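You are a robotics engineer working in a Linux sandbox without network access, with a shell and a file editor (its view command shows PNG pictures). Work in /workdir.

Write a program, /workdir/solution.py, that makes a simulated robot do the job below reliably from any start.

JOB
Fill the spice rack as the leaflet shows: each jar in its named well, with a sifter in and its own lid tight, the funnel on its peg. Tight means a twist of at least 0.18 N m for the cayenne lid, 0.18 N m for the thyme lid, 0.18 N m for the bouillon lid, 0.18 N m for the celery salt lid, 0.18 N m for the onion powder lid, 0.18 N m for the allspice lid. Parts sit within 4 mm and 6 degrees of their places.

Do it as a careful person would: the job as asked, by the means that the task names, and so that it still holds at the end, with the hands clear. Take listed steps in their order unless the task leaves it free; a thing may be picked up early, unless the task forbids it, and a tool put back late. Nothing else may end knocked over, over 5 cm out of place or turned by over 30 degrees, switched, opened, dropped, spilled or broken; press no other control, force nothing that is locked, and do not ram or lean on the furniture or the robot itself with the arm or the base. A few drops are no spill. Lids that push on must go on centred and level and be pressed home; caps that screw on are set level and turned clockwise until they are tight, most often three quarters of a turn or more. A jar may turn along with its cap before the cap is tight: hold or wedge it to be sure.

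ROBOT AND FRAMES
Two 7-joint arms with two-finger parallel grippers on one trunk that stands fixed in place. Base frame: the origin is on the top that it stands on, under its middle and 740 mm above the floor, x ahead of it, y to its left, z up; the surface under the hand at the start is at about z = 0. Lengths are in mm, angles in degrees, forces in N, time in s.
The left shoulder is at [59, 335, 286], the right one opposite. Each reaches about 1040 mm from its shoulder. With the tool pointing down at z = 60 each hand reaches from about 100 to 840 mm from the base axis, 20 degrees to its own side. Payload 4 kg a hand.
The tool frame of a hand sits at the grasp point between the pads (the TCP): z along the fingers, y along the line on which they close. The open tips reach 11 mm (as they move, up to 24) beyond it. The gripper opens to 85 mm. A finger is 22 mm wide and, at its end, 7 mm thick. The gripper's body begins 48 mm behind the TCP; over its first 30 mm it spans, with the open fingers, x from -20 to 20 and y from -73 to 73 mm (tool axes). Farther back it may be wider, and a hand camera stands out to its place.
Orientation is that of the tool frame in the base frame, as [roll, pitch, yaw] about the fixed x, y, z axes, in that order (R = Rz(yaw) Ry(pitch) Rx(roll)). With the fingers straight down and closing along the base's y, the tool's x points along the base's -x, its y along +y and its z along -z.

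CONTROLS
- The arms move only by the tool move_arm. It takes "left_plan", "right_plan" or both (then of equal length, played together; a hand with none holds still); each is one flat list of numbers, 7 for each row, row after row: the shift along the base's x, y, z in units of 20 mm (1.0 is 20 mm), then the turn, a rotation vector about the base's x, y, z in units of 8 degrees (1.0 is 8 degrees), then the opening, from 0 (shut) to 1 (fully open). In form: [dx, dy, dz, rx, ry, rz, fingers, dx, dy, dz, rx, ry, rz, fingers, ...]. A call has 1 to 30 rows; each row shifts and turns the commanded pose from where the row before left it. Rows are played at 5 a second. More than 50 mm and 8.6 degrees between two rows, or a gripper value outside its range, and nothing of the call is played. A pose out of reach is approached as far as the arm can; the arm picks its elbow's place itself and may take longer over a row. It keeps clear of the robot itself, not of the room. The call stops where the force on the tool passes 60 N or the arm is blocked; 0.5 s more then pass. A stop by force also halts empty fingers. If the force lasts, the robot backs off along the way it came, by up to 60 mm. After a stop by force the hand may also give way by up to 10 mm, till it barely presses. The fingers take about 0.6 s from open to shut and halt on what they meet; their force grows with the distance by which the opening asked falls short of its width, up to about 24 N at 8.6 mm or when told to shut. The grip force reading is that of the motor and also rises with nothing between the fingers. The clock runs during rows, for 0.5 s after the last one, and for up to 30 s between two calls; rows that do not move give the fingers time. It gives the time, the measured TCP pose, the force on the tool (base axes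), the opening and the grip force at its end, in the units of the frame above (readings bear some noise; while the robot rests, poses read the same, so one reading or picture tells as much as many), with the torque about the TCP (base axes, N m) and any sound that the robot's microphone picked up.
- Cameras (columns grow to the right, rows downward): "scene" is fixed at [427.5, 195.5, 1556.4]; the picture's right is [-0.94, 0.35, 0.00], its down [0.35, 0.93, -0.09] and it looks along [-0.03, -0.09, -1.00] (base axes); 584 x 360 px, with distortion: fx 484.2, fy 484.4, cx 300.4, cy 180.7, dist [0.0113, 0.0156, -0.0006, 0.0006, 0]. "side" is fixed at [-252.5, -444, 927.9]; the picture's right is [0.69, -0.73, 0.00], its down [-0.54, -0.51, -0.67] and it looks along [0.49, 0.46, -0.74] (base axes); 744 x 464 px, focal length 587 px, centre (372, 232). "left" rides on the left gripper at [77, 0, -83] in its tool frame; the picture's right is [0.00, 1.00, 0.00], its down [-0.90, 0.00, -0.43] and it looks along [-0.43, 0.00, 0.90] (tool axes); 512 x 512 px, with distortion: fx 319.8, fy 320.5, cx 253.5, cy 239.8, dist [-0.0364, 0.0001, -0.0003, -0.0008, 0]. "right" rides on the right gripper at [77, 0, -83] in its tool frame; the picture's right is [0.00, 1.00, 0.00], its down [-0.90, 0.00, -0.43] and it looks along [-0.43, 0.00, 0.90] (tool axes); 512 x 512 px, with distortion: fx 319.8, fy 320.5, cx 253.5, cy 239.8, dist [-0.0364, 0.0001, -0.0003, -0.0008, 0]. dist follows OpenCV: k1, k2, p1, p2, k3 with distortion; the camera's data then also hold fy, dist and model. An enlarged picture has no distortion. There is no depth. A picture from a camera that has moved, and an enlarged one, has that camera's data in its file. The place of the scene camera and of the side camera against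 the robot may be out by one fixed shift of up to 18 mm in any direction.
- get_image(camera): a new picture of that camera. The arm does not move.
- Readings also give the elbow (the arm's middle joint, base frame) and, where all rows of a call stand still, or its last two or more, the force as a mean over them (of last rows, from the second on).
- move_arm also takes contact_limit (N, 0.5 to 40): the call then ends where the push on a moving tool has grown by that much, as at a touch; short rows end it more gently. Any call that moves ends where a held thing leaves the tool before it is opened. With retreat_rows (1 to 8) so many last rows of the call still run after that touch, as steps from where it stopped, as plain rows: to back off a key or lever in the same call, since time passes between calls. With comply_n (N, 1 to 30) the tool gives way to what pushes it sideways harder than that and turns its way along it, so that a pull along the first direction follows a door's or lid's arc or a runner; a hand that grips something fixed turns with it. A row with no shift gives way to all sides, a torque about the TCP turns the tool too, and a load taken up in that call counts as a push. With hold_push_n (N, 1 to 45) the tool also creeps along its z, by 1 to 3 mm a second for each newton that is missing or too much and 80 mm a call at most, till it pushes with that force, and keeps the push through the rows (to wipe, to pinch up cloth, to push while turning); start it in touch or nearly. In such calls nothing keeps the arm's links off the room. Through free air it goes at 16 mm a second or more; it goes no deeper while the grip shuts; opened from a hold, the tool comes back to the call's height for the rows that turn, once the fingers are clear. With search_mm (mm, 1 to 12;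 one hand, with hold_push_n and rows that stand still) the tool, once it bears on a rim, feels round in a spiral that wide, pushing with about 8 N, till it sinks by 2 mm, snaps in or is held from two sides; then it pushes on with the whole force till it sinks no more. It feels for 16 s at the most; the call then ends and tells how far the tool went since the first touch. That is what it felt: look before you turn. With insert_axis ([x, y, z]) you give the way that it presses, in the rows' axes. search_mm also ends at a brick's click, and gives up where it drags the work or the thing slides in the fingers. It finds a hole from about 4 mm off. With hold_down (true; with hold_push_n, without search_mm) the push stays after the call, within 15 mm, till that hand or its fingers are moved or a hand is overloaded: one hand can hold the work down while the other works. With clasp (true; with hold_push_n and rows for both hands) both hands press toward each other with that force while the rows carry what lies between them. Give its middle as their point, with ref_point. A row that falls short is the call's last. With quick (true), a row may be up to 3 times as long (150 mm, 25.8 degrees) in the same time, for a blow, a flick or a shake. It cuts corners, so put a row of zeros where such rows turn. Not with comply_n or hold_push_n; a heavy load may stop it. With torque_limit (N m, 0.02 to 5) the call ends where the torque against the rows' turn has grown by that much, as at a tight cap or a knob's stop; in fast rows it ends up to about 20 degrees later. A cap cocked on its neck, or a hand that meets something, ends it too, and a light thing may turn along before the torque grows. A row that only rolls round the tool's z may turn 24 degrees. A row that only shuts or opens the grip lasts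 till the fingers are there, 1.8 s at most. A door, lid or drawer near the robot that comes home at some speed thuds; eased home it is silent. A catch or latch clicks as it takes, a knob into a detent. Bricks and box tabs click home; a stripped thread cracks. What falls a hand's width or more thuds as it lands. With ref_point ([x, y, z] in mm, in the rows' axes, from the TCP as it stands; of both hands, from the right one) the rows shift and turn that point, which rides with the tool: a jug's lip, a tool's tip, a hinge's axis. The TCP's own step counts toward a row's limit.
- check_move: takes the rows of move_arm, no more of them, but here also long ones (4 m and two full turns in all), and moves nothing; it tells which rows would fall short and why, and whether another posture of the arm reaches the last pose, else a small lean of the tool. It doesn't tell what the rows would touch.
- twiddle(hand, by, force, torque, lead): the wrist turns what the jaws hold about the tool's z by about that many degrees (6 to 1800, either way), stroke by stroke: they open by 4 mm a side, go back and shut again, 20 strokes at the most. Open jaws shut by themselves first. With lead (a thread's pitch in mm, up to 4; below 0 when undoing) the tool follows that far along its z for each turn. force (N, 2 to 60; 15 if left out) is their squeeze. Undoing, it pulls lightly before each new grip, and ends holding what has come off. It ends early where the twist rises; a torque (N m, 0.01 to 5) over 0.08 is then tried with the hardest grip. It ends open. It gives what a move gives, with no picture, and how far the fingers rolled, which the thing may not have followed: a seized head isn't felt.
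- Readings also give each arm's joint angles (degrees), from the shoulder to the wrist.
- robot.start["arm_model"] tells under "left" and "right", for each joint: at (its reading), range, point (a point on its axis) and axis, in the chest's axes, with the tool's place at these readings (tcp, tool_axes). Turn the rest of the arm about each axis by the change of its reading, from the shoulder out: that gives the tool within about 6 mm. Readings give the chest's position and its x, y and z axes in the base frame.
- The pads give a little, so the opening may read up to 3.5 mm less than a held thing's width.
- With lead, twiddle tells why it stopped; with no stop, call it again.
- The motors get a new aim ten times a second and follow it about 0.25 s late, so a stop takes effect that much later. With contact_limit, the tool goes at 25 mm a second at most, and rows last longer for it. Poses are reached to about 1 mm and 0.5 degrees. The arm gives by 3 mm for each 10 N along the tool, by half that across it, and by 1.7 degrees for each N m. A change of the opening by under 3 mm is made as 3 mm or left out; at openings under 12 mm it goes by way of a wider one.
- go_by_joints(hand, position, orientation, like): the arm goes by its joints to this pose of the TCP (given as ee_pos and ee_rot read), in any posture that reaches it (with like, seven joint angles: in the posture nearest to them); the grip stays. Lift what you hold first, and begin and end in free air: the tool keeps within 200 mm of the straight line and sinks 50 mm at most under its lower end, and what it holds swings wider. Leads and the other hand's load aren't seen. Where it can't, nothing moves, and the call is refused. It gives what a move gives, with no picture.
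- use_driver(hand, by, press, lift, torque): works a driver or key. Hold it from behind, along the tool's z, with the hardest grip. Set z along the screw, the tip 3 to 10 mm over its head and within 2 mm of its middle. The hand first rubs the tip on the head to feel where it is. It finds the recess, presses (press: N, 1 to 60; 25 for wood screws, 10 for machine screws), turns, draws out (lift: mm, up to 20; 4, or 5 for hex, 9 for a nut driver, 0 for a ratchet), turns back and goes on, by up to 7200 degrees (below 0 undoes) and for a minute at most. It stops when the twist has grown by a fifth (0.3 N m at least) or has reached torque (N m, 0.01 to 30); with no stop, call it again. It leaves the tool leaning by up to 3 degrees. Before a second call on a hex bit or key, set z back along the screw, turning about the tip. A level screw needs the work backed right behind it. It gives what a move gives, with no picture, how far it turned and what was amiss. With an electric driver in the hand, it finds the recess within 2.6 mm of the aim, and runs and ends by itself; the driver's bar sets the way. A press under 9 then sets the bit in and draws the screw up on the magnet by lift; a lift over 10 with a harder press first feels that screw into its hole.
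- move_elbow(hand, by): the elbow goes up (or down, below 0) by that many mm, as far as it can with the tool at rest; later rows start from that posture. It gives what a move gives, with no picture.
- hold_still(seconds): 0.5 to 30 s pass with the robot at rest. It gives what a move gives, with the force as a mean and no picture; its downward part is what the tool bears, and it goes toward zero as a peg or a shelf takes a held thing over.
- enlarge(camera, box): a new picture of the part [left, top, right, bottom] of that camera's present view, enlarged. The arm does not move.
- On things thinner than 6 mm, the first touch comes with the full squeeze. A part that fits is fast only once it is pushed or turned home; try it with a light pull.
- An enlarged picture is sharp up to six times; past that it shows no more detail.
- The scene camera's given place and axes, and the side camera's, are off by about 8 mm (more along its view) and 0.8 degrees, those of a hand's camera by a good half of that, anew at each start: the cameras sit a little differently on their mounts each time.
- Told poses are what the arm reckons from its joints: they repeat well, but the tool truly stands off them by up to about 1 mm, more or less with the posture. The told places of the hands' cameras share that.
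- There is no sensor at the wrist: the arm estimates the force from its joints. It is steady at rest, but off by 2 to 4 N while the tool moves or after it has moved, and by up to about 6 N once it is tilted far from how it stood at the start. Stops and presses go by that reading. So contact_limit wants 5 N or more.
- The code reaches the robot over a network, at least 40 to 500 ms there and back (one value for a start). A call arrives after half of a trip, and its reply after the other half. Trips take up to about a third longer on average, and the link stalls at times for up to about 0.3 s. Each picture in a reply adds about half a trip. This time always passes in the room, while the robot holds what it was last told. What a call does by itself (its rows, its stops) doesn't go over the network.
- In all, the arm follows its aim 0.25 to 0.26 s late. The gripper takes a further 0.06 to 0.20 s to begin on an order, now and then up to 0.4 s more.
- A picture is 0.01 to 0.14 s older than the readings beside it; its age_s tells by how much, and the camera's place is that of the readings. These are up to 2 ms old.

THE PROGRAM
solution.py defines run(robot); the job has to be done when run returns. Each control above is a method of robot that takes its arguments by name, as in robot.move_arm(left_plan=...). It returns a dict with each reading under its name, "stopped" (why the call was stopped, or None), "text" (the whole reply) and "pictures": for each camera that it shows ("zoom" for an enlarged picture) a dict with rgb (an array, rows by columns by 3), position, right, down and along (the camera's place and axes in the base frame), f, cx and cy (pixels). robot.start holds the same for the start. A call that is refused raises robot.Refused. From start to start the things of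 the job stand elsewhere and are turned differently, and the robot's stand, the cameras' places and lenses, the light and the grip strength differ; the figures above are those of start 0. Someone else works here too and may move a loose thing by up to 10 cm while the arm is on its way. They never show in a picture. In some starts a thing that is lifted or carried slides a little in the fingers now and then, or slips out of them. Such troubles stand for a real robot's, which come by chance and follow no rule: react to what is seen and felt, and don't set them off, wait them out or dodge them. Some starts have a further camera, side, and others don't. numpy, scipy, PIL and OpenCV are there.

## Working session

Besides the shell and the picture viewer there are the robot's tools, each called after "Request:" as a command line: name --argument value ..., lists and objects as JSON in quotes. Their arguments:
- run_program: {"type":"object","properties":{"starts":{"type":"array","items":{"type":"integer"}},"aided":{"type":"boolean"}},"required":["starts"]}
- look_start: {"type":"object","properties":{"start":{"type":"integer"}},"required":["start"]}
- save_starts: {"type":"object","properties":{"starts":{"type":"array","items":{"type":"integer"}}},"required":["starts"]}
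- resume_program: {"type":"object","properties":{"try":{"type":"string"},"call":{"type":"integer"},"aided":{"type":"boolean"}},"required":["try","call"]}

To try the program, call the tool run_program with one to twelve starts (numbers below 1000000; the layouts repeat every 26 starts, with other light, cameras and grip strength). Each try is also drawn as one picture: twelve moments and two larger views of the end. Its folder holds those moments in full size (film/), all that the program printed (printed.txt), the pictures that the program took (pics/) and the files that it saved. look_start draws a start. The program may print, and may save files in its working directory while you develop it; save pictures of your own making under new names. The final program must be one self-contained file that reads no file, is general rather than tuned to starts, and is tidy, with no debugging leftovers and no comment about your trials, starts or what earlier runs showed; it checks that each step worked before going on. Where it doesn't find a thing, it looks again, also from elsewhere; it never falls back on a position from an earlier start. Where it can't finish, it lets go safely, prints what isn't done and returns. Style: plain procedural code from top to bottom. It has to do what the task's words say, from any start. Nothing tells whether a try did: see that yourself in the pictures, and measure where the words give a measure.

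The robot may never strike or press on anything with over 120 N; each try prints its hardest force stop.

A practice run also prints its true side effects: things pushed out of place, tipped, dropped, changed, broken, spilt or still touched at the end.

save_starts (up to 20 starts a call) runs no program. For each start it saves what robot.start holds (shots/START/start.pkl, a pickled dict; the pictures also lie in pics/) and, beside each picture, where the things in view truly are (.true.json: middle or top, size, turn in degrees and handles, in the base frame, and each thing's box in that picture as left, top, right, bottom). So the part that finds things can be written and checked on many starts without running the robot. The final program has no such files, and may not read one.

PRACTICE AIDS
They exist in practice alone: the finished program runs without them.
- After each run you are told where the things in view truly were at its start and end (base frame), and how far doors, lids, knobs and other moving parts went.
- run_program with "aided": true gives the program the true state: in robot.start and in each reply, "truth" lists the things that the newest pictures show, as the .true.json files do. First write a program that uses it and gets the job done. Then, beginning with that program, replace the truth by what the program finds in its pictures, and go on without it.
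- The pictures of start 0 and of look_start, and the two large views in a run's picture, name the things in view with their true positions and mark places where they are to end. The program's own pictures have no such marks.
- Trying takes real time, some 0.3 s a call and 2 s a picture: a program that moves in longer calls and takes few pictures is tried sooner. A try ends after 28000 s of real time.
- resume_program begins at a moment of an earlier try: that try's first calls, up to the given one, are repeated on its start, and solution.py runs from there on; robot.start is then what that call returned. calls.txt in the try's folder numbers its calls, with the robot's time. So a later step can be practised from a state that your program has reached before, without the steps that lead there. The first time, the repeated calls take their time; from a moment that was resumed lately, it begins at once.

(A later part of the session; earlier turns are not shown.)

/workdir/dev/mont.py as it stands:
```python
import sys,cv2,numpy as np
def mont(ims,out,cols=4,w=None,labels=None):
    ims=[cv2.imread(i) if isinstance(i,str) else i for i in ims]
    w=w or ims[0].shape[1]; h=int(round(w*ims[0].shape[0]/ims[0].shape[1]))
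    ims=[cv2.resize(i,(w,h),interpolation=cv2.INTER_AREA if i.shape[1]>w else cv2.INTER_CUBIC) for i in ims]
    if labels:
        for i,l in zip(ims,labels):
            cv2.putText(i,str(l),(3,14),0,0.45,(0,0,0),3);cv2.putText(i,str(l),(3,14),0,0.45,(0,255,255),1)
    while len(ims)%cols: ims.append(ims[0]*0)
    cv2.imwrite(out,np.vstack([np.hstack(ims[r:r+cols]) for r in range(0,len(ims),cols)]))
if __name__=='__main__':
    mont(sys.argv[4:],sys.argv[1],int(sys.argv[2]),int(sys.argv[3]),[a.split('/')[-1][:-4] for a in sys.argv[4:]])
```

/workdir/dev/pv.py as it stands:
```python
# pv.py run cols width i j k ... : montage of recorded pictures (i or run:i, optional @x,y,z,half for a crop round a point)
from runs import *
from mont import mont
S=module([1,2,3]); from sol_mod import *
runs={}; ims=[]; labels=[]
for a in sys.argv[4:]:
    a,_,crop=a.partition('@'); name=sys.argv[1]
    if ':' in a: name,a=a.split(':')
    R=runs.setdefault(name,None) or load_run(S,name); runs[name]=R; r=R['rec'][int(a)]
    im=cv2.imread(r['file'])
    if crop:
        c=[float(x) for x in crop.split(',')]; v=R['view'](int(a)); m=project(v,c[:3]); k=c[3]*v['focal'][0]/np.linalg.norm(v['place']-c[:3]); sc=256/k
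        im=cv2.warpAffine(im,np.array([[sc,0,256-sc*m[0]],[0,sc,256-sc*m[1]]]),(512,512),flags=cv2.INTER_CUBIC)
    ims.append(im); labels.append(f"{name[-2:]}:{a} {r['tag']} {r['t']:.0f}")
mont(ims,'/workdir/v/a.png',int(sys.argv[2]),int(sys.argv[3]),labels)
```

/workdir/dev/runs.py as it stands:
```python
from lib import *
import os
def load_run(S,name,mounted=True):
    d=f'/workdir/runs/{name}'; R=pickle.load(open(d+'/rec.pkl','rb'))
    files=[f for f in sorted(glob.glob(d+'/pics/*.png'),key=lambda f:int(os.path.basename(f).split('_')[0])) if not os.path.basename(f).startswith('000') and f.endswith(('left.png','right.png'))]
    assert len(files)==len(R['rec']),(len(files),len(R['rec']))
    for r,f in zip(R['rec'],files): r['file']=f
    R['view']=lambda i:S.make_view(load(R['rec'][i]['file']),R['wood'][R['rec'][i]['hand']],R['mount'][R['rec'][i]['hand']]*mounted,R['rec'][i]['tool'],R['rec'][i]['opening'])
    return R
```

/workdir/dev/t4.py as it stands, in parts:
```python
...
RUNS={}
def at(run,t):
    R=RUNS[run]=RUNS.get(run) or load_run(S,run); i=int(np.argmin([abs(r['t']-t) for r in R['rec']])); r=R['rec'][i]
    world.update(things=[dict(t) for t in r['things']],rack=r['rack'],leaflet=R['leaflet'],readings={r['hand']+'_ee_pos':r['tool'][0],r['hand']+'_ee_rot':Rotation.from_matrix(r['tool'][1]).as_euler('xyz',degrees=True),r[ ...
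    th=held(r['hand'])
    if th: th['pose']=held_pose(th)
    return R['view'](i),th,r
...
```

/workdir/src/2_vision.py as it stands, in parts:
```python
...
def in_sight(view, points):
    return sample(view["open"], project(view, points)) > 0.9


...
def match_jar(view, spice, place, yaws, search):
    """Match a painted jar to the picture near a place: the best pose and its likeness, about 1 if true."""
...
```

Request:
run_program --starts '[0,12,26,27,28,29,30,31]' --aided true

```text
start 0: the program ran to its end; ended at 912 s after 480 calls; force stops 0; side effects: none; picture: runs/022_start0/film.png
truly, at the start (base frame, mm): spice rack middle [408.0, 118.0, 31.0], turned 80.0 degrees; cayenne jar middle [502.0, 463.0, 41.0], turned 101.0 degrees; jar sifter middle [353.0, 529.0, 8.0], turned 73.0 degrees; thyme jar middle [224.0, 28.0, 41.0], turned 74.0 degrees; jar sifter middle [165.0, 406.0, 8.0], turned 81.0 degrees; bouillon jar middle [377.0, 352.0, 41.0], turned -62.0 degrees; jar sifter middle [243.0, 194.0, 8.0], turned 107.0 degrees; celery salt jar middle [284.0, 347.0, 41.0], turned -139.0 degrees; jar sifter middle [443.0, -89.0, 8.0], turned -127.0 degrees; onion powder jar middle [428.0, 470.0, 41.0], turned -16.0 degrees; jar sifter middle [310.0, -155.0, 8.0], turned -162.0 degrees; allspice jar middle [597.0, 353.0, 41.0], turned 26.0 degrees; jar sifter middle [295.0, -285.0, 8.0], turned -177.0 degrees; spice funnel middle [384.0, -267.0, 25.0], turned 142.0 degrees; cayenne lid middle [362.0, -423.0, 11.0], turned -83.0 degrees; thyme lid middle [77.0, -115.0, 11.0], turned 160.0 degrees
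truly, at the end (base frame, mm): spice rack middle [408.0, 118.0, 31.0], turned 80.0 degrees; cayenne jar middle [502.0, 463.0, 41.0], turned 101.0 degrees; jar sifter middle [353.0, 529.0, 8.0], turned 73.0 degrees; thyme jar middle [226.0, 28.0, 41.0], turned 73.0 degrees; jar sifter middle [165.0, 406.0, 8.0], turned 81.0 degrees; bouillon jar middle [378.0, 350.0, 41.0], turned -61.0 degrees; jar sifter middle [243.0, 194.0, 8.0], turned 107.0 degrees; celery salt jar middle [284.0, 347.0, 41.0], turned -139.0 degrees; jar sifter middle [442.0, -90.0, 8.0], turned -126.0 degrees; onion powder jar middle [427.0, 468.0, 41.0], turned -16.0 degrees; jar sifter middle [308.0, -154.0, 8.0], turned -162.0 degrees; allspice jar middle [598.0, 351.0, 41.0], turned 27.0 degrees; jar sifter middle [295.0, -285.0, 8.0], turned -177.0 degrees; spice funnel middle [355.0, -309.0, 25.0], turned 141.0 degrees; cayenne lid middle [366.0, -424.0, 11.0], turned -85.0 degrees; thyme lid middle [77.0, -115.0, 11.0], turned 160.0 degrees
  195.8 lose funnel None [ 383.5 -267.2]
  473.6 STOP move_arm [array([ 448.8, -106.4,  182.5,  -44.7,   -0.1])] stopped in row 5 (left hand): the held thing left the tool; the commanded pose
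  473.6 slipped lid [ 448.8 -106.4  182.5  -44.7   -0.1] 0.0
t 911.5

start 12: the program ran to its end; ended at 904 s after 451 calls; force stops 0; side effects: none; picture: runs/022_start12/film.png
truly, at the start (base frame, mm): spice rack middle [380.0, -29.0, 31.0], turned 77.0 degrees; cayenne jar middle [115.0, 223.0, 41.0], turned -166.0 degrees; jar sifter middle [213.0, 25.0, 8.0], turned -9.0 degrees; thyme jar middle [335.0, 293.0, 41.0], turned -159.0 degrees; jar sifter middle [180.0, 368.0, 8.0], turned 66.0 degrees; bouillon jar middle [433.0, 296.0, 41.0], turned -176.0 degrees; jar sifter middle [397.0, 178.0, 8.0], turned -57.0 degrees; celery salt jar middle [202.0, 124.0, 41.0], turned -158.0 degrees; jar sifter middle [213.0, -248.0, 8.0], turned 53.0 degrees; onion powder jar middle [297.0, 216.0, 41.0], turned 154.0 degrees; jar sifter middle [350.0, -309.0, 8.0], turned 178.0 degrees; allspice jar middle [534.0, 320.0, 41.0], turned 78.0 degrees; jar sifter middle [359.0, -235.0, 8.0], turned 22.0 degrees; spice funnel middle [136.0, -188.0, 25.0], turned 20.0 degrees; cayenne lid middle [452.0, -255.0, 11.0], turned 138.0 degrees; thyme lid middle [282.0, -384.0, 11.0], turned 99.0 degrees
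truly, at the end (base frame, mm): spice rack middle [380.0, -29.0, 31.0], turned 77.0 degrees; cayenne jar middle [115.0, 223.0, 41.0], turned -166.0 degrees; jar sifter middle [214.0, 26.0, 8.0], turned -11.0 degrees; thyme jar middle [336.0, 294.0, 41.0], turned -159.0 degrees; jar sifter middle [180.0, 368.0, 8.0], turned 66.0 degrees; bouillon jar middle [433.0, 294.0, 41.0], turned -175.0 degrees; jar sifter middle [399.0, 177.0, 8.0], turned -57.0 degrees; celery salt jar middle [201.0, 124.0, 41.0], turned -158.0 degrees; jar sifter middle [213.0, -248.0, 8.0], turned 53.0 degrees; onion powder jar middle [297.0, 216.0, 41.0], turned 155.0 degrees; jar sifter middle [350.0, -310.0, 8.0], turned 178.0 degrees; allspice jar middle [534.0, 321.0, 41.0], turned 78.0 degrees; jar sifter middle [278.0, -275.0, 8.0], turned 17.0 degrees; spice funnel middle [136.0, -188.0, 25.0], turned 20.0 degrees; cayenne lid middle [451.0, -253.0, 11.0], turned 136.0 degrees; thyme lid middle [282.0, -384.0, 11.0], turned 99.0 degrees
  192.8 lose sifter None [ 359.9 -234.8]
t 903.5

start 26: the program ran to its end; ended at 921 s after 422 calls; force stops 0; side effects: none; picture: runs/022_start26/film.png
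truly, at the start (base frame, mm): spice rack middle [408.0, 118.0, 31.0], turned 80.0 degrees; cayenne jar middle [502.0, 463.0, 41.0], turned 101.0 degrees; jar sifter middle [353.0, 529.0, 8.0], turned 73.0 degrees; thyme jar middle [224.0, 28.0, 41.0], turned 74.0 degrees; jar sifter middle [164.0, 406.0, 8.0], turned 81.0 degrees; bouillon jar middle [377.0, 352.0, 41.0], turned -62.0 degrees; jar sifter middle [243.0, 194.0, 8.0], turned 107.0 degrees; celery salt jar middle [284.0, 347.0, 41.0], turned -139.0 degrees; jar sifter middle [443.0, -89.0, 8.0], turned -127.0 degrees; onion powder jar middle [427.0, 470.0, 41.0], turned -16.0 degrees; jar sifter middle [310.0, -155.0, 8.0], turned -162.0 degrees; allspice jar middle [597.0, 353.0, 41.0], turned 26.0 degrees; jar sifter middle [296.0, -285.0, 8.0], turned -177.0 degrees; spice funnel middle [384.0, -266.0, 25.0], turned 142.0 degrees; cayenne lid middle [362.0, -423.0, 11.0], turned -83.0 degrees; thyme lid middle [77.0, -115.0, 11.0], turned 160.0 degrees
truly, at the end (base frame, mm): spice rack middle [408.0, 118.0, 31.0], turned 80.0 degrees; cayenne jar middle [502.0, 463.0, 41.0], turned 101.0 degrees; jar sifter middle [353.0, 529.0, 8.0], turned 73.0 degrees; thyme jar middle [226.0, 28.0, 41.0], turned 74.0 degrees; jar sifter middle [164.0, 406.0, 8.0], turned 81.0 degrees; bouillon jar middle [377.0, 352.0, 41.0], turned -62.0 degrees; jar sifter middle [243.0, 194.0, 8.0], turned 107.0 degrees; celery salt jar middle [284.0, 347.0, 41.0], turned -139.0 degrees; jar sifter middle [443.0, -91.0, 8.0], turned -127.0 degrees; onion powder jar middle [427.0, 469.0, 41.0], turned -16.0 degrees; jar sifter middle [310.0, -156.0, 8.0], turned -162.0 degrees; allspice jar middle [597.0, 352.0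, 41.0], turned 26.0 degrees; jar sifter middle [296.0, -285.0, 8.0], turned -177.0 degrees; spice funnel middle [387.0, -265.0, 25.0], turned 142.0 degrees; cayenne lid middle [441.0, -379.0, 11.0], turned -84.0 degrees; thyme lid middle [77.0, -115.0, 11.0], turned 160.0 degrees
  172.4 grasp failed lid [   0.1    0.1    0.3 -359.7    0.1] 62.4
t 920.4

start 27: the program ran to its end; ended at 903 s after 485 calls; force stops 0; side effects: none; picture: runs/022_start27/film.png
truly, at the start (base frame, mm): spice rack middle [380.0, 99.0, 31.0], turned -89.0 degrees; cayenne jar middle [185.0, 301.0, 41.0], turned 57.0 degrees; jar sifter middle [359.0, 554.0, 8.0], turned -95.0 degrees; thyme jar middle [611.0, 372.0, 41.0], turned 39.0 degrees; jar sifter middle [498.0, 199.0, 8.0], turned -3.0 degrees; bouillon jar middle [330.0, 381.0, 41.0], turned -120.0 degrees; jar sifter middle [105.0, 458.0, 8.0], turned -51.0 degrees; celery salt jar middle [215.0, 405.0, 41.0], turned -25.0 degrees; jar sifter middle [399.0, -269.0, 8.0], turned 7.0 degrees; onion powder jar middle [447.0, 352.0, 41.0], turned 89.0 degrees; jar sifter middle [158.0, 153.0, 8.0], turned 23.0 degrees; allspice jar middle [248.0, 198.0, 41.0], turned 174.0 degrees; jar sifter middle [195.0, -224.0, 8.0], turned -18.0 degrees; spice funnel middle [237.0, 57.0, 25.0], turned 36.0 degrees; cayenne lid middle [545.0, -357.0, 11.0], turned 113.0 degrees; thyme lid middle [419.0, -94.0, 11.0], turned 98.0 degrees
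truly, at the end (base frame, mm): spice rack middle [380.0, 99.0, 31.0], turned -89.0 degrees; cayenne jar middle [185.0, 301.0, 41.0], turned 57.0 degrees; jar sifter middle [358.0, 553.0, 8.0], turned -95.0 degrees; thyme jar middle [611.0, 372.0, 41.0], turned 39.0 degrees; jar sifter middle [498.0, 199.0, 8.0], turned -3.0 degrees; bouillon jar middle [330.0, 380.0, 41.0], turned -120.0 degrees; jar sifter middle [105.0, 458.0, 8.0], turned -51.0 degrees; celery salt jar middle [215.0, 405.0, 41.0], turned -25.0 degrees; jar sifter middle [401.0, -270.0, 8.0], turned 7.0 degrees; onion powder jar middle [445.0, 352.0, 41.0], turned 90.0 degrees; jar sifter middle [158.0, 153.0, 8.0], turned 23.0 degrees; allspice jar middle [248.0, 198.0, 41.0], turned 174.0 degrees; jar sifter middle [195.0, -224.0, 8.0], turned -18.0 degrees; spice funnel middle [240.0, 60.0, 25.0], turned 38.0 degrees; cayenne lid middle [548.0, -358.0, 11.0], turned 114.0 degrees; thyme lid middle [418.0, -93.0, 11.0], turned 99.0 degrees
t 903.3

start 28: the program ran to its end; ended at 917 s after 417 calls; force stops 0; side effects: none; picture: runs/022_start28/film.png
truly, at the start (base frame, mm): spice rack middle [385.0, 98.0, 31.0], turned -73.0 degrees; cayenne jar middle [510.0, 312.0, 41.0], turned 65.0 degrees; jar sifter middle [271.0, 403.0, 8.0], turned 170.0 degrees; thyme jar middle [311.0, 336.0, 41.0], turned -107.0 degrees; jar sifter middle [83.0, 184.0, 8.0], turned 29.0 degrees; bouillon jar middle [387.0, 454.0, 41.0], turned 68.0 degrees; jar sifter middle [216.0, 232.0, 8.0], turned 157.0 degrees; celery salt jar middle [176.0, 359.0, 41.0], turned 111.0 degrees; jar sifter middle [166.0, 80.0, 8.0], turned 162.0 degrees; onion powder jar middle [400.0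, 353.0, 41.0], turned 17.0 degrees; jar sifter middle [181.0, -90.0, 8.0], turned -159.0 degrees; allspice jar middle [246.0, 466.0, 41.0], turned -13.0 degrees; jar sifter middle [325.0, -97.0, 8.0], turned 79.0 degrees; spice funnel middle [194.0, -253.0, 25.0], turned 114.0 degrees; cayenne lid middle [445.0, -262.0, 11.0], turned 21.0 degrees; thyme lid middle [358.0, -413.0, 11.0], turned -83.0 degrees
truly, at the end (base frame, mm): spice rack middle [385.0, 98.0, 31.0], turned -73.0 degrees; cayenne jar middle [510.0, 312.0, 41.0], turned 65.0 degrees; jar sifter middle [271.0, 403.0, 8.0], turned 170.0 degrees; thyme jar middle [311.0, 334.0, 41.0], turned -106.0 degrees; jar sifter middle [34.0, 195.0, 8.0], turned 51.0 degrees; bouillon jar middle [388.0, 454.0, 41.0], turned 68.0 degrees; jar sifter middle [216.0, 232.0, 8.0], turned 157.0 degrees; celery salt jar middle [176.0, 359.0, 41.0], turned 111.0 degrees; jar sifter middle [164.0, 80.0, 8.0], turned 163.0 degrees; onion powder jar middle [400.0, 353.0, 41.0], turned 17.0 degrees; jar sifter middle [183.0, -90.0, 8.0], turned -165.0 degrees; allspice jar middle [246.0, 466.0, 41.0], turned -13.0 degrees; jar sifter middle [175.0, 188.0, 8.0], turned -33.0 degrees; spice funnel middle [194.0, -253.0, 25.0], turned 114.0 degrees; cayenne lid middle [447.0, -263.0, 11.0], turned 21.0 degrees; thyme lid middle [357.0, -412.0, 11.0], turned -82.0 degrees
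  185.6 STOP move_arm [array([ 308.3, -315.2,   81.8,   -0. ,    0.6])] stopped in row 5 (right hand): the held thing left the tool; the commanded pos
  185.6 slipped lid [ 308.3 -315.2   81.8   -0.     0.6] 0.0
  389.3 grasp failed sifter [  -0.1   -0.2   -0.1 -360.1    0. ] 54.3
  527.4 STOP move_arm [array([376.4, 129.3, 220.5,   5.1,   0. ])] stopped in row 5 (left hand): the held thing left the tool; the commanded pose is n
  527.4 slipped sifter [376.4 129.3 220.5   5.1   0. ] 0.0
t 917.3

start 29: the program ran to its end; ended at 900 s after 463 calls; force stops 0; side effects: none; picture: runs/022_start29/film.png
truly, at the start (base frame, mm): spice rack middle [416.0, -166.0, 31.0], turned -95.0 degrees; cayenne jar middle [458.0, 61.0, 41.0], turned 12.0 degrees; jar sifter middle [213.0, -10.0, 8.0], turned -135.0 degrees; thyme jar middle [414.0, 130.0, 41.0], turned 90.0 degrees; jar sifter middle [298.0, 264.0, 8.0], turned 106.0 degrees; bouillon jar middle [130.0, -23.0, 41.0], turned 51.0 degrees; jar sifter middle [258.0, -91.0, 8.0], turned -96.0 degrees; celery salt jar middle [309.0, 64.0, 41.0], turned -36.0 degrees; jar sifter middle [336.0, -374.0, 8.0], turned 174.0 degrees; onion powder jar middle [109.0, 95.0, 41.0], turned -169.0 degrees; jar sifter middle [355.0, -481.0, 8.0], turned -55.0 degrees; allspice jar middle [424.0, 305.0, 41.0], turned -70.0 degrees; jar sifter middle [546.0, -525.0, 8.0], turned 69.0 degrees; spice funnel middle [261.0, -312.0, 25.0], turned -176.0 degrees; cayenne lid middle [499.0, -373.0, 11.0], turned -54.0 degrees; thyme lid middle [256.0, -421.0, 11.0], turned -99.0 degrees
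truly, at the end (base frame, mm): spice rack middle [416.0, -166.0, 31.0], turned -95.0 degrees; cayenne jar middle [465.0, 62.0, 41.0], turned 11.0 degrees; jar sifter middle [213.0, -9.0, 8.0], turned -136.0 degrees; thyme jar middle [414.0, 131.0, 41.0], turned 90.0 degrees; jar sifter middle [298.0, 264.0, 8.0], turned 106.0 degrees; bouillon jar middle [130.0, -22.0, 41.0], turned 51.0 degrees; jar sifter middle [258.0, -92.0, 8.0], turned -95.0 degrees; celery salt jar middle [309.0, 63.0, 41.0], turned -36.0 degrees; jar sifter middle [338.0, -374.0, 8.0], turned 173.0 degrees; onion powder jar middle [109.0, 95.0, 41.0], turned -169.0 degrees; jar sifter middle [356.0, -482.0, 8.0], turned -55.0 degrees; allspice jar middle [424.0, 304.0, 41.0], turned -71.0 degrees; jar sifter middle [546.0, -525.0, 8.0], turned 69.0 degrees; spice funnel middle [261.0, -312.0, 25.0], turned -176.0 degrees; cayenne lid middle [500.0, -373.0, 11.0], turned -51.0 degrees; thyme lid middle [256.0, -421.0, 11.0], turned -99.0 degrees
t 900.3

start 30: the program ran to its end; ended at 907 s after 453 calls; force stops 0; side effects: none; picture: runs/022_start30/film.png
truly, at the start (base frame, mm): spice rack middle [273.0, 15.0, 31.0], turned -90.0 degrees; cayenne jar middle [402.0, 156.0, 41.0], turned 108.0 degrees; jar sifter middle [282.0, 258.0, 8.0], turned 119.0 degrees; thyme jar middle [457.0, 262.0, 41.0], turned -4.0 degrees; jar sifter middle [529.0, 403.0, 8.0], turned -141.0 degrees; bouillon jar middle [163.0, 430.0, 41.0], turned -106.0 degrees; jar sifter middle [6.0, 133.0, 8.0], turned -103.0 degrees; celery salt jar middle [204.0, 209.0, 41.0], turned -47.0 degrees; jar sifter middle [73.0, 67.0, 8.0], turned 144.0 degrees; onion powder jar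 middle [315.0, 338.0, 41.0], turned 114.0 degrees; jar sifter middle [300.0, -183.0, 8.0], turned -96.0 degrees; allspice jar middle [194.0, 321.0, 41.0], turned 146.0 degrees; jar sifter middle [28.0, -206.0, 8.0], turned 18.0 degrees; spice funnel middle [89.0, 171.0, 25.0], turned -86.0 degrees; cayenne lid middle [119.0, -212.0, 11.0], turned 139.0 degrees; thyme lid middle [392.0, -195.0, 11.0], turned 170.0 degrees
truly, at the end (base frame, mm): spice rack middle [273.0, 15.0, 31.0], turned -90.0 degrees; cayenne jar middle [401.0, 154.0, 41.0], turned 107.0 degrees; jar sifter middle [282.0, 258.0, 8.0], turned 119.0 degrees; thyme jar middle [454.0, 260.0, 41.0], turned -4.0 degrees; jar sifter middle [531.0, 401.0, 8.0], turned -141.0 degrees; bouillon jar middle [163.0, 430.0, 41.0], turned -106.0 degrees; jar sifter middle [6.0, 133.0, 8.0], turned -103.0 degrees; celery salt jar middle [204.0, 209.0, 41.0], turned -47.0 degrees; jar sifter middle [73.0, 67.0, 8.0], turned 144.0 degrees; onion powder jar middle [315.0, 337.0, 41.0], turned 114.0 degrees; jar sifter middle [300.0, -181.0, 8.0], turned -96.0 degrees; allspice jar middle [194.0, 321.0, 41.0], turned 146.0 degrees; jar sifter middle [28.0, -206.0, 8.0], turned 18.0 degrees; spice funnel middle [89.0, 171.0, 25.0], turned -86.0 degrees; cayenne lid middle [119.0, -212.0, 11.0], turned 139.0 degrees; thyme lid middle [395.0, -196.0, 11.0], turned 172.0 degrees
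t 906.5

start 31: the program ran to its end; ended at 923 s after 426 calls; force stops 0; side effects: none; picture: runs/022_start31/film.png
truly, at the start (base frame, mm): spice rack middle [381.0, 5.0, 31.0], turned -92.0 degrees; cayenne jar middle [548.0, 321.0, 41.0], turned 170.0 degrees; jar sifter middle [292.0, 372.0, 8.0], turned -116.0 degrees; thyme jar middle [304.0, 477.0, 41.0], turned -106.0 degrees; jar sifter middle [443.0, 235.0, 8.0], turned 166.0 degrees; bouillon jar middle [373.0, 224.0, 41.0], turned -43.0 degrees; jar sifter middle [182.0, 160.0, 8.0], turned 130.0 degrees; celery salt jar middle [211.0, 336.0, 41.0], turned 69.0 degrees; jar sifter middle [394.0, -201.0, 8.0], turned -47.0 degrees; onion powder jar middle [238.0, 235.0, 41.0], turned -77.0 degrees; jar sifter middle [186.0, 56.0, 8.0], turned -121.0 degrees; allspice jar middle [91.0, 131.0, 41.0], turned -5.0 degrees; jar sifter middle [282.0, -262.0, 8.0], turned 105.0 degrees; spice funnel middle [135.0, -40.0, 25.0], turned 4.0 degrees; cayenne lid middle [446.0, -324.0, 11.0], turned 76.0 degrees; thyme lid middle [212.0, -119.0, 11.0], turned 124.0 degrees
truly, at the end (base frame, mm): spice rack middle [381.0, 5.0, 31.0], turned -92.0 degrees; cayenne jar middle [548.0, 322.0, 41.0], turned 171.0 degrees; jar sifter middle [292.0, 372.0, 8.0], turned -116.0 degrees; thyme jar middle [304.0, 477.0, 41.0], turned -106.0 degrees; jar sifter middle [442.0, 235.0, 8.0], turned 166.0 degrees; bouillon jar middle [373.0, 225.0, 41.0], turned -43.0 degrees; jar sifter middle [182.0, 160.0, 8.0], turned 130.0 degrees; celery salt jar middle [211.0, 336.0, 41.0], turned 69.0 degrees; jar sifter middle [395.0, -201.0, 8.0], turned -47.0 degrees; onion powder jar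 middle [238.0, 235.0, 41.0], turned -77.0 degrees; jar sifter middle [185.0, 56.0, 8.0], turned -121.0 degrees; allspice jar middle [91.0, 131.0, 41.0], turned -5.0 degrees; jar sifter middle [282.0, -262.0, 8.0], turned 105.0 degrees; spice funnel middle [136.0, -39.0, 25.0], turned 4.0 degrees; cayenne lid middle [447.0, -323.0, 11.0], turned 76.0 degrees; thyme lid middle [212.0, -116.0, 11.0], turned 123.0 degrees
  637.4 lose jar cayenne [542.1 312.9]
  752.6 lose jar cayenne [541.6 315.3]
t 922.8
```

```bash
cd /workdir; for s in 0 12 26 27 28 29 30 31; do echo == $s $(grep -c " held " runs/022_start$s/log.txt); grep -E "DROP|truth|sound" runs/022_start$s/log.txt | cut -c1-330; grep " held " runs/022_start$s/log.txt | python3 -c "
import sys
for l in sys.stdin:
    w=l.replace('[',' ').replace(']',' ').split()
    if abs(float(w[5]))>2.2 or abs(float(w[3]))>2.5 or abs(float(w[6]))>2 or float(w[7])<.6: print(l.strip())"; done; grep -A8 DROP runs/022_start0/log.txt runs/022_start28/log.txt | grep pic | awk '{printf "%s ",$4}'; grep -B3 "lose jar" runs/022_start31/log.txt | cut -c1-120
```

```text
== 0 31
  473.6 DROP lid allspice [ 448.8 -106.6  150. ]
  499.3 truth []
374.5 held jar [ 0.6  0.5 -2.3] 0.04 0.83
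== 12 29
== 26 27
== 27 32
== 28 25
  185.6 DROP lid celery salt [ 308.4 -315.4   48.9]
  206.7 truth []
  527.4 DROP sifter None [376.1 129.3 187.7]
  554.6 truth [{'name': 'jar sifter', 'centre': [271.0, 403.0, 8.0], 'size': [37.0, 37.0, 15.0], 'yaw': 170.0, 'tilt': 0, 'foot_top_z': [0.0, 15.0]}, {'name': 'jar sifter', 'centre': [34.0, 195.0, 8.0], 'size': [37.0, 37.0, 15.0], 'yaw': 51.0, 'tilt': 0, 'foot_top_z': [0.0, 15.0]}, {'name': 'jar sifter', 'centre': [216.0, 232.0,
== 29 30
162.3 held lid [-0.  -0.2 -3.3] 0.39 0.97
== 30 30
== 31 27
lid 65 66 67 68 69 24 25 26 27 28 29 63 64 65 66 67   622.8 pic 72 left _run
  622.8 held jar [-0.3 -0.9 -0.6] 0.59 0.93
  634.8 pic 73 left pick_up
  637.4 lose jar cayenne [542.1 312.9]
--
  737.8 pic 85 left _run
  737.8 held lid [-0.1 -1.1  0.5] 0.36 0.97
  750.0 pic 86 left pick_up
  752.6 lose jar cayenne [541.6 315.3]Traceback (most recent call last):
  File "<string>", line 5, in <module>
    if abs(float(w[5]))>2.2 or abs(float(w[3]))>2.5 or abs(float(w[6]))>2 or float(w[7])<.6: print(l.strip())
           ~~~~~^^^^^^
ValueError: could not convert string to float: '-106.4,'
Traceback (most recent call last):
  File "<string>", line 5, in <module>
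    if abs(float(w[5]))>2.2 or abs(float(w[3]))>2.5 or abs(float(w[6]))>2 or float(w[7])<.6: print(l.strip())
           ~~~~~^^^^^^
ValueError: could not convert string to float: '-315.2,'
```

```bash
cd /workdir/dev; grep truth ../runs/022_start28/log.txt | tail -1 | grep -o "'centre': \[175[^}]*"; python3 pv.py 022_start0 4 380 65 66 67 022_start28:24 022_start28:25 022_start28:63 022_start28:64 022_start28:65 022_start28:66 022_start31:73 022_start31:74 022_start31:86
```

```text
'centre': [175.0, 188.0, 8.0], 'size': [37.0, 37.0, 15.0], 'yaw': -33.0, 'tilt': 0, 'foot_top_z': [0.0, 15.0]
```

View /workdir/v/a.png

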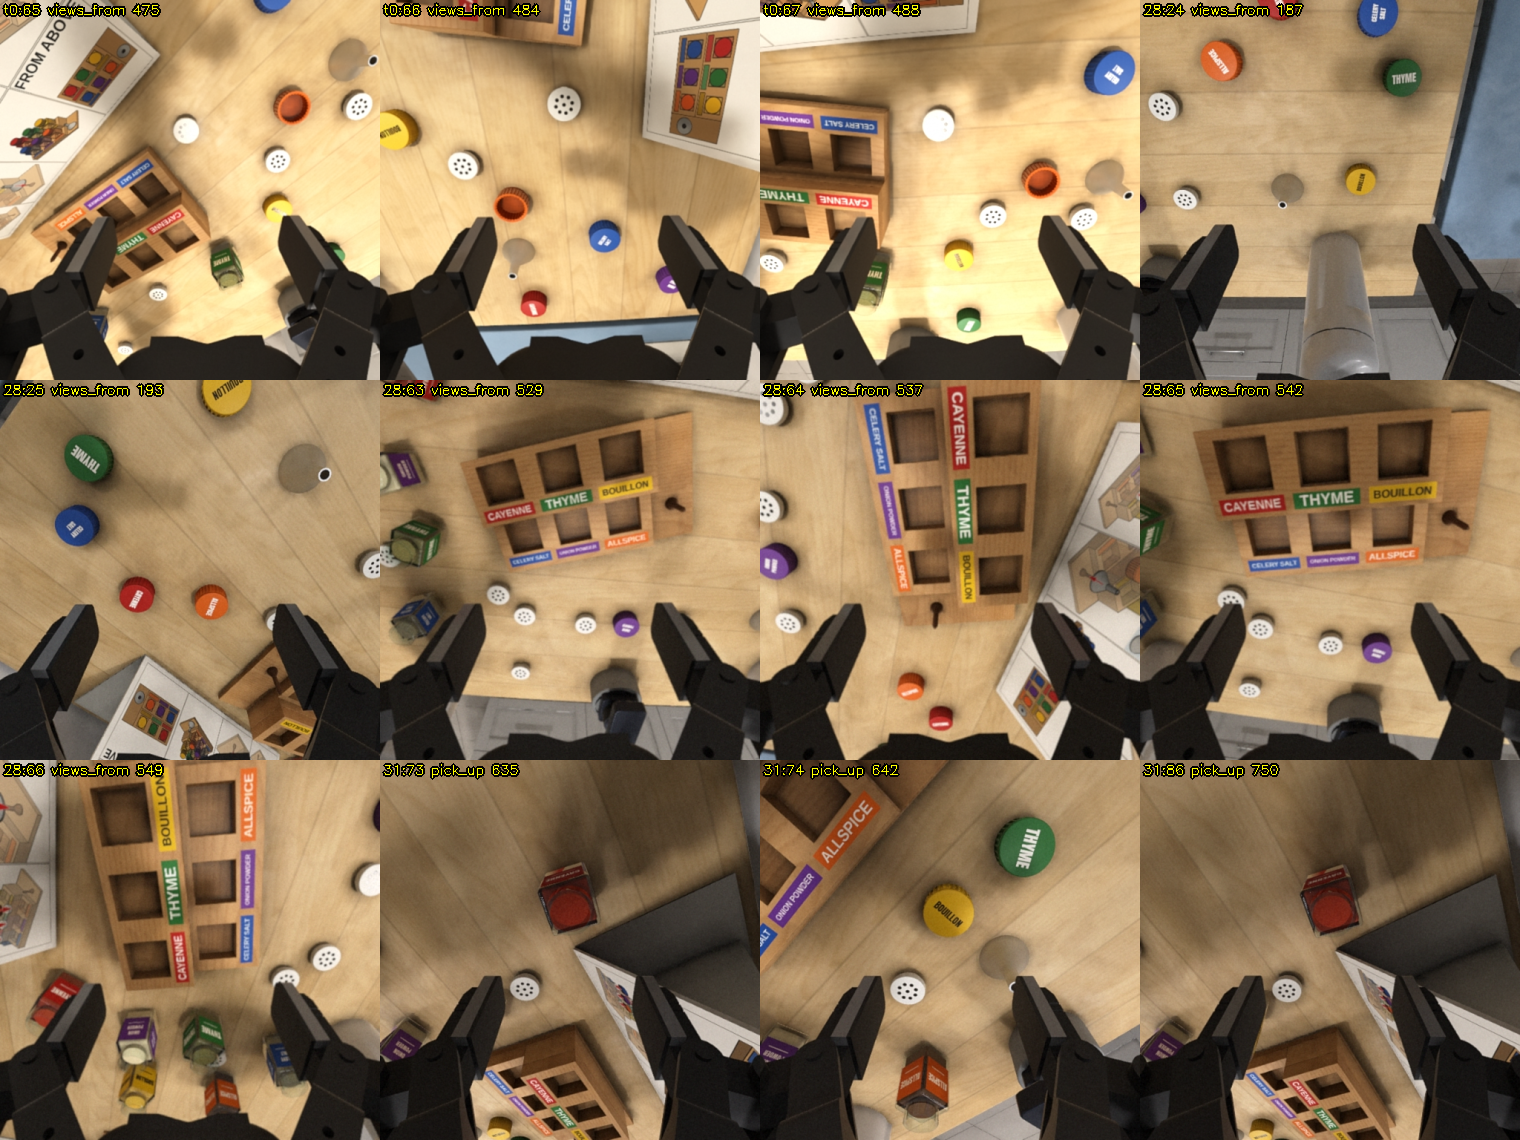

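```bash
cd /workdir; for s in 0 28; do grep -E "^ *[0-9.]+ held " runs/022_start$s/log.txt | tr -d '[]' | awk '{printf "%s %.1f %.1f %s; ", substr($3,1,1),$4,$6,$8}'; echo; done; grep -E "bearings|  jar" runs/022_start31/log.txt | cut -c1-200; cd dev; cat > t5.py <<'E'
from t4 import *
v,th,r=at('022_start31',634.8);R=RUNS['022_start31']
for i in list(range(22))+[73,74,75,76,86]:
    v=R['view'](i)
    if not in_sight(v,np.array([[548,321,74.]]))[0]: continue
    p,s=match_jar(v,'cayenne',(548,321),np.arange(0,90,9),22);print(i,R['rec'][i]['hand'],v['place'].round(),p[[0,1,5]],round(s,2))
E
python3 t5.py
```

```text
l -0.1 -0.3 0.97; s 0.3 1.5 1.00; l 2.3 -0.7 0.86; j 0.3 -2.2 0.81; j -0.1 -1.3 0.86; l 0.1 -0.5 1.00; s 0.2 0.1 1.00; f 0.3 0.0 0.94; l 0.4 -0.4 1.00; j 0.6 -2.3 0.83; j 0.7 -1.6 0.88; l 0.4 0.2 1.00; s -0.7 0.7 1.00; j -0.0 -1.7 0.98; j 1.7 -0.6 0.95; l 0.4 -1.2 0.83; s -0.2 0.5 1.00; l 0.2 -0.7 0.83; j 0.6 -0.8 0.95; j -0.4 -1.4 0.98; l -0.0 -0.9 1.00; s -0.2 -0.1 1.00; f -0.5 -1.2 0.82; l 0.3 -0.4 1.00; j 0.4 -2.4 0.90; j 0.8 -2.2 0.83; l -0.7 -4.0 0.94; s -0.3 -0.1 1.00; f 0.0 -0.8 0.92; l 0.8 -1.5 0.86; 
s -0.7 0.5 1.00; l -1.0 -0.0 1.00; l -0.1 -0.3 1.00; s -0.3 0.6 1.00; l 0.4 0.2 0.92; l -0.2 -0.2 1.00; l -0.1 -0.3 0.94; j 0.6 -1.4 1.00; j -0.2 -0.9 0.95; l -0.1 -0.6 0.97; l 0.1 0.1 0.97; j 0.4 -0.5 0.93; j 0.2 -0.8 0.93; l -0.1 -0.9 0.97; s -0.7 0.4 1.00; l 0.2 -0.7 1.00; l -0.2 0.2 1.00; s -0.5 0.5 1.00; l 0.1 0.4 1.00; l 0.9 -0.1 0.94; s -1.2 0.7 1.00; l 0.4 0.2 1.00; j 0.5 -0.7 0.93; 
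  127.2 bearings [381.6   4.6 268. ] [513.5  47.7 271. ] 19 {'left': array([-0.2, -0.2, 12.8, -0.2, -0. ,  0. ]), 'right': array([ 3.6,  1.6, -2.3, -0.2,  0.3, -0.1])}
  127.2     jar bouillon [373.2 223.5  45. ]
  127.2     jar cayenne [547.2 320.   81. ]
  127.2     jar celery salt [211.9 336.1  72. ]
  127.2     jar allspice [ 90.3 131.5  81. ]
  127.2     jar onion powder [238.  234.5   9. ]
  127.2     jar thyme [304.9 477.   72. ]
0 left [180. 221. 519.] [548. 321.  81.] 1.02
2 right [312.  26. 346.] [548. 321.  81.] 0.99
18 left [466. 366. 473.] [550. 321.  81.] 1.02
19 left [347. 621. 472.] [548. 321.  81.] 1.0
73 left [576. 378. 253.] [548. 321.  81.] 1.02
86 left [575. 379. 254.] [548. 321.  81.] 1.02
```

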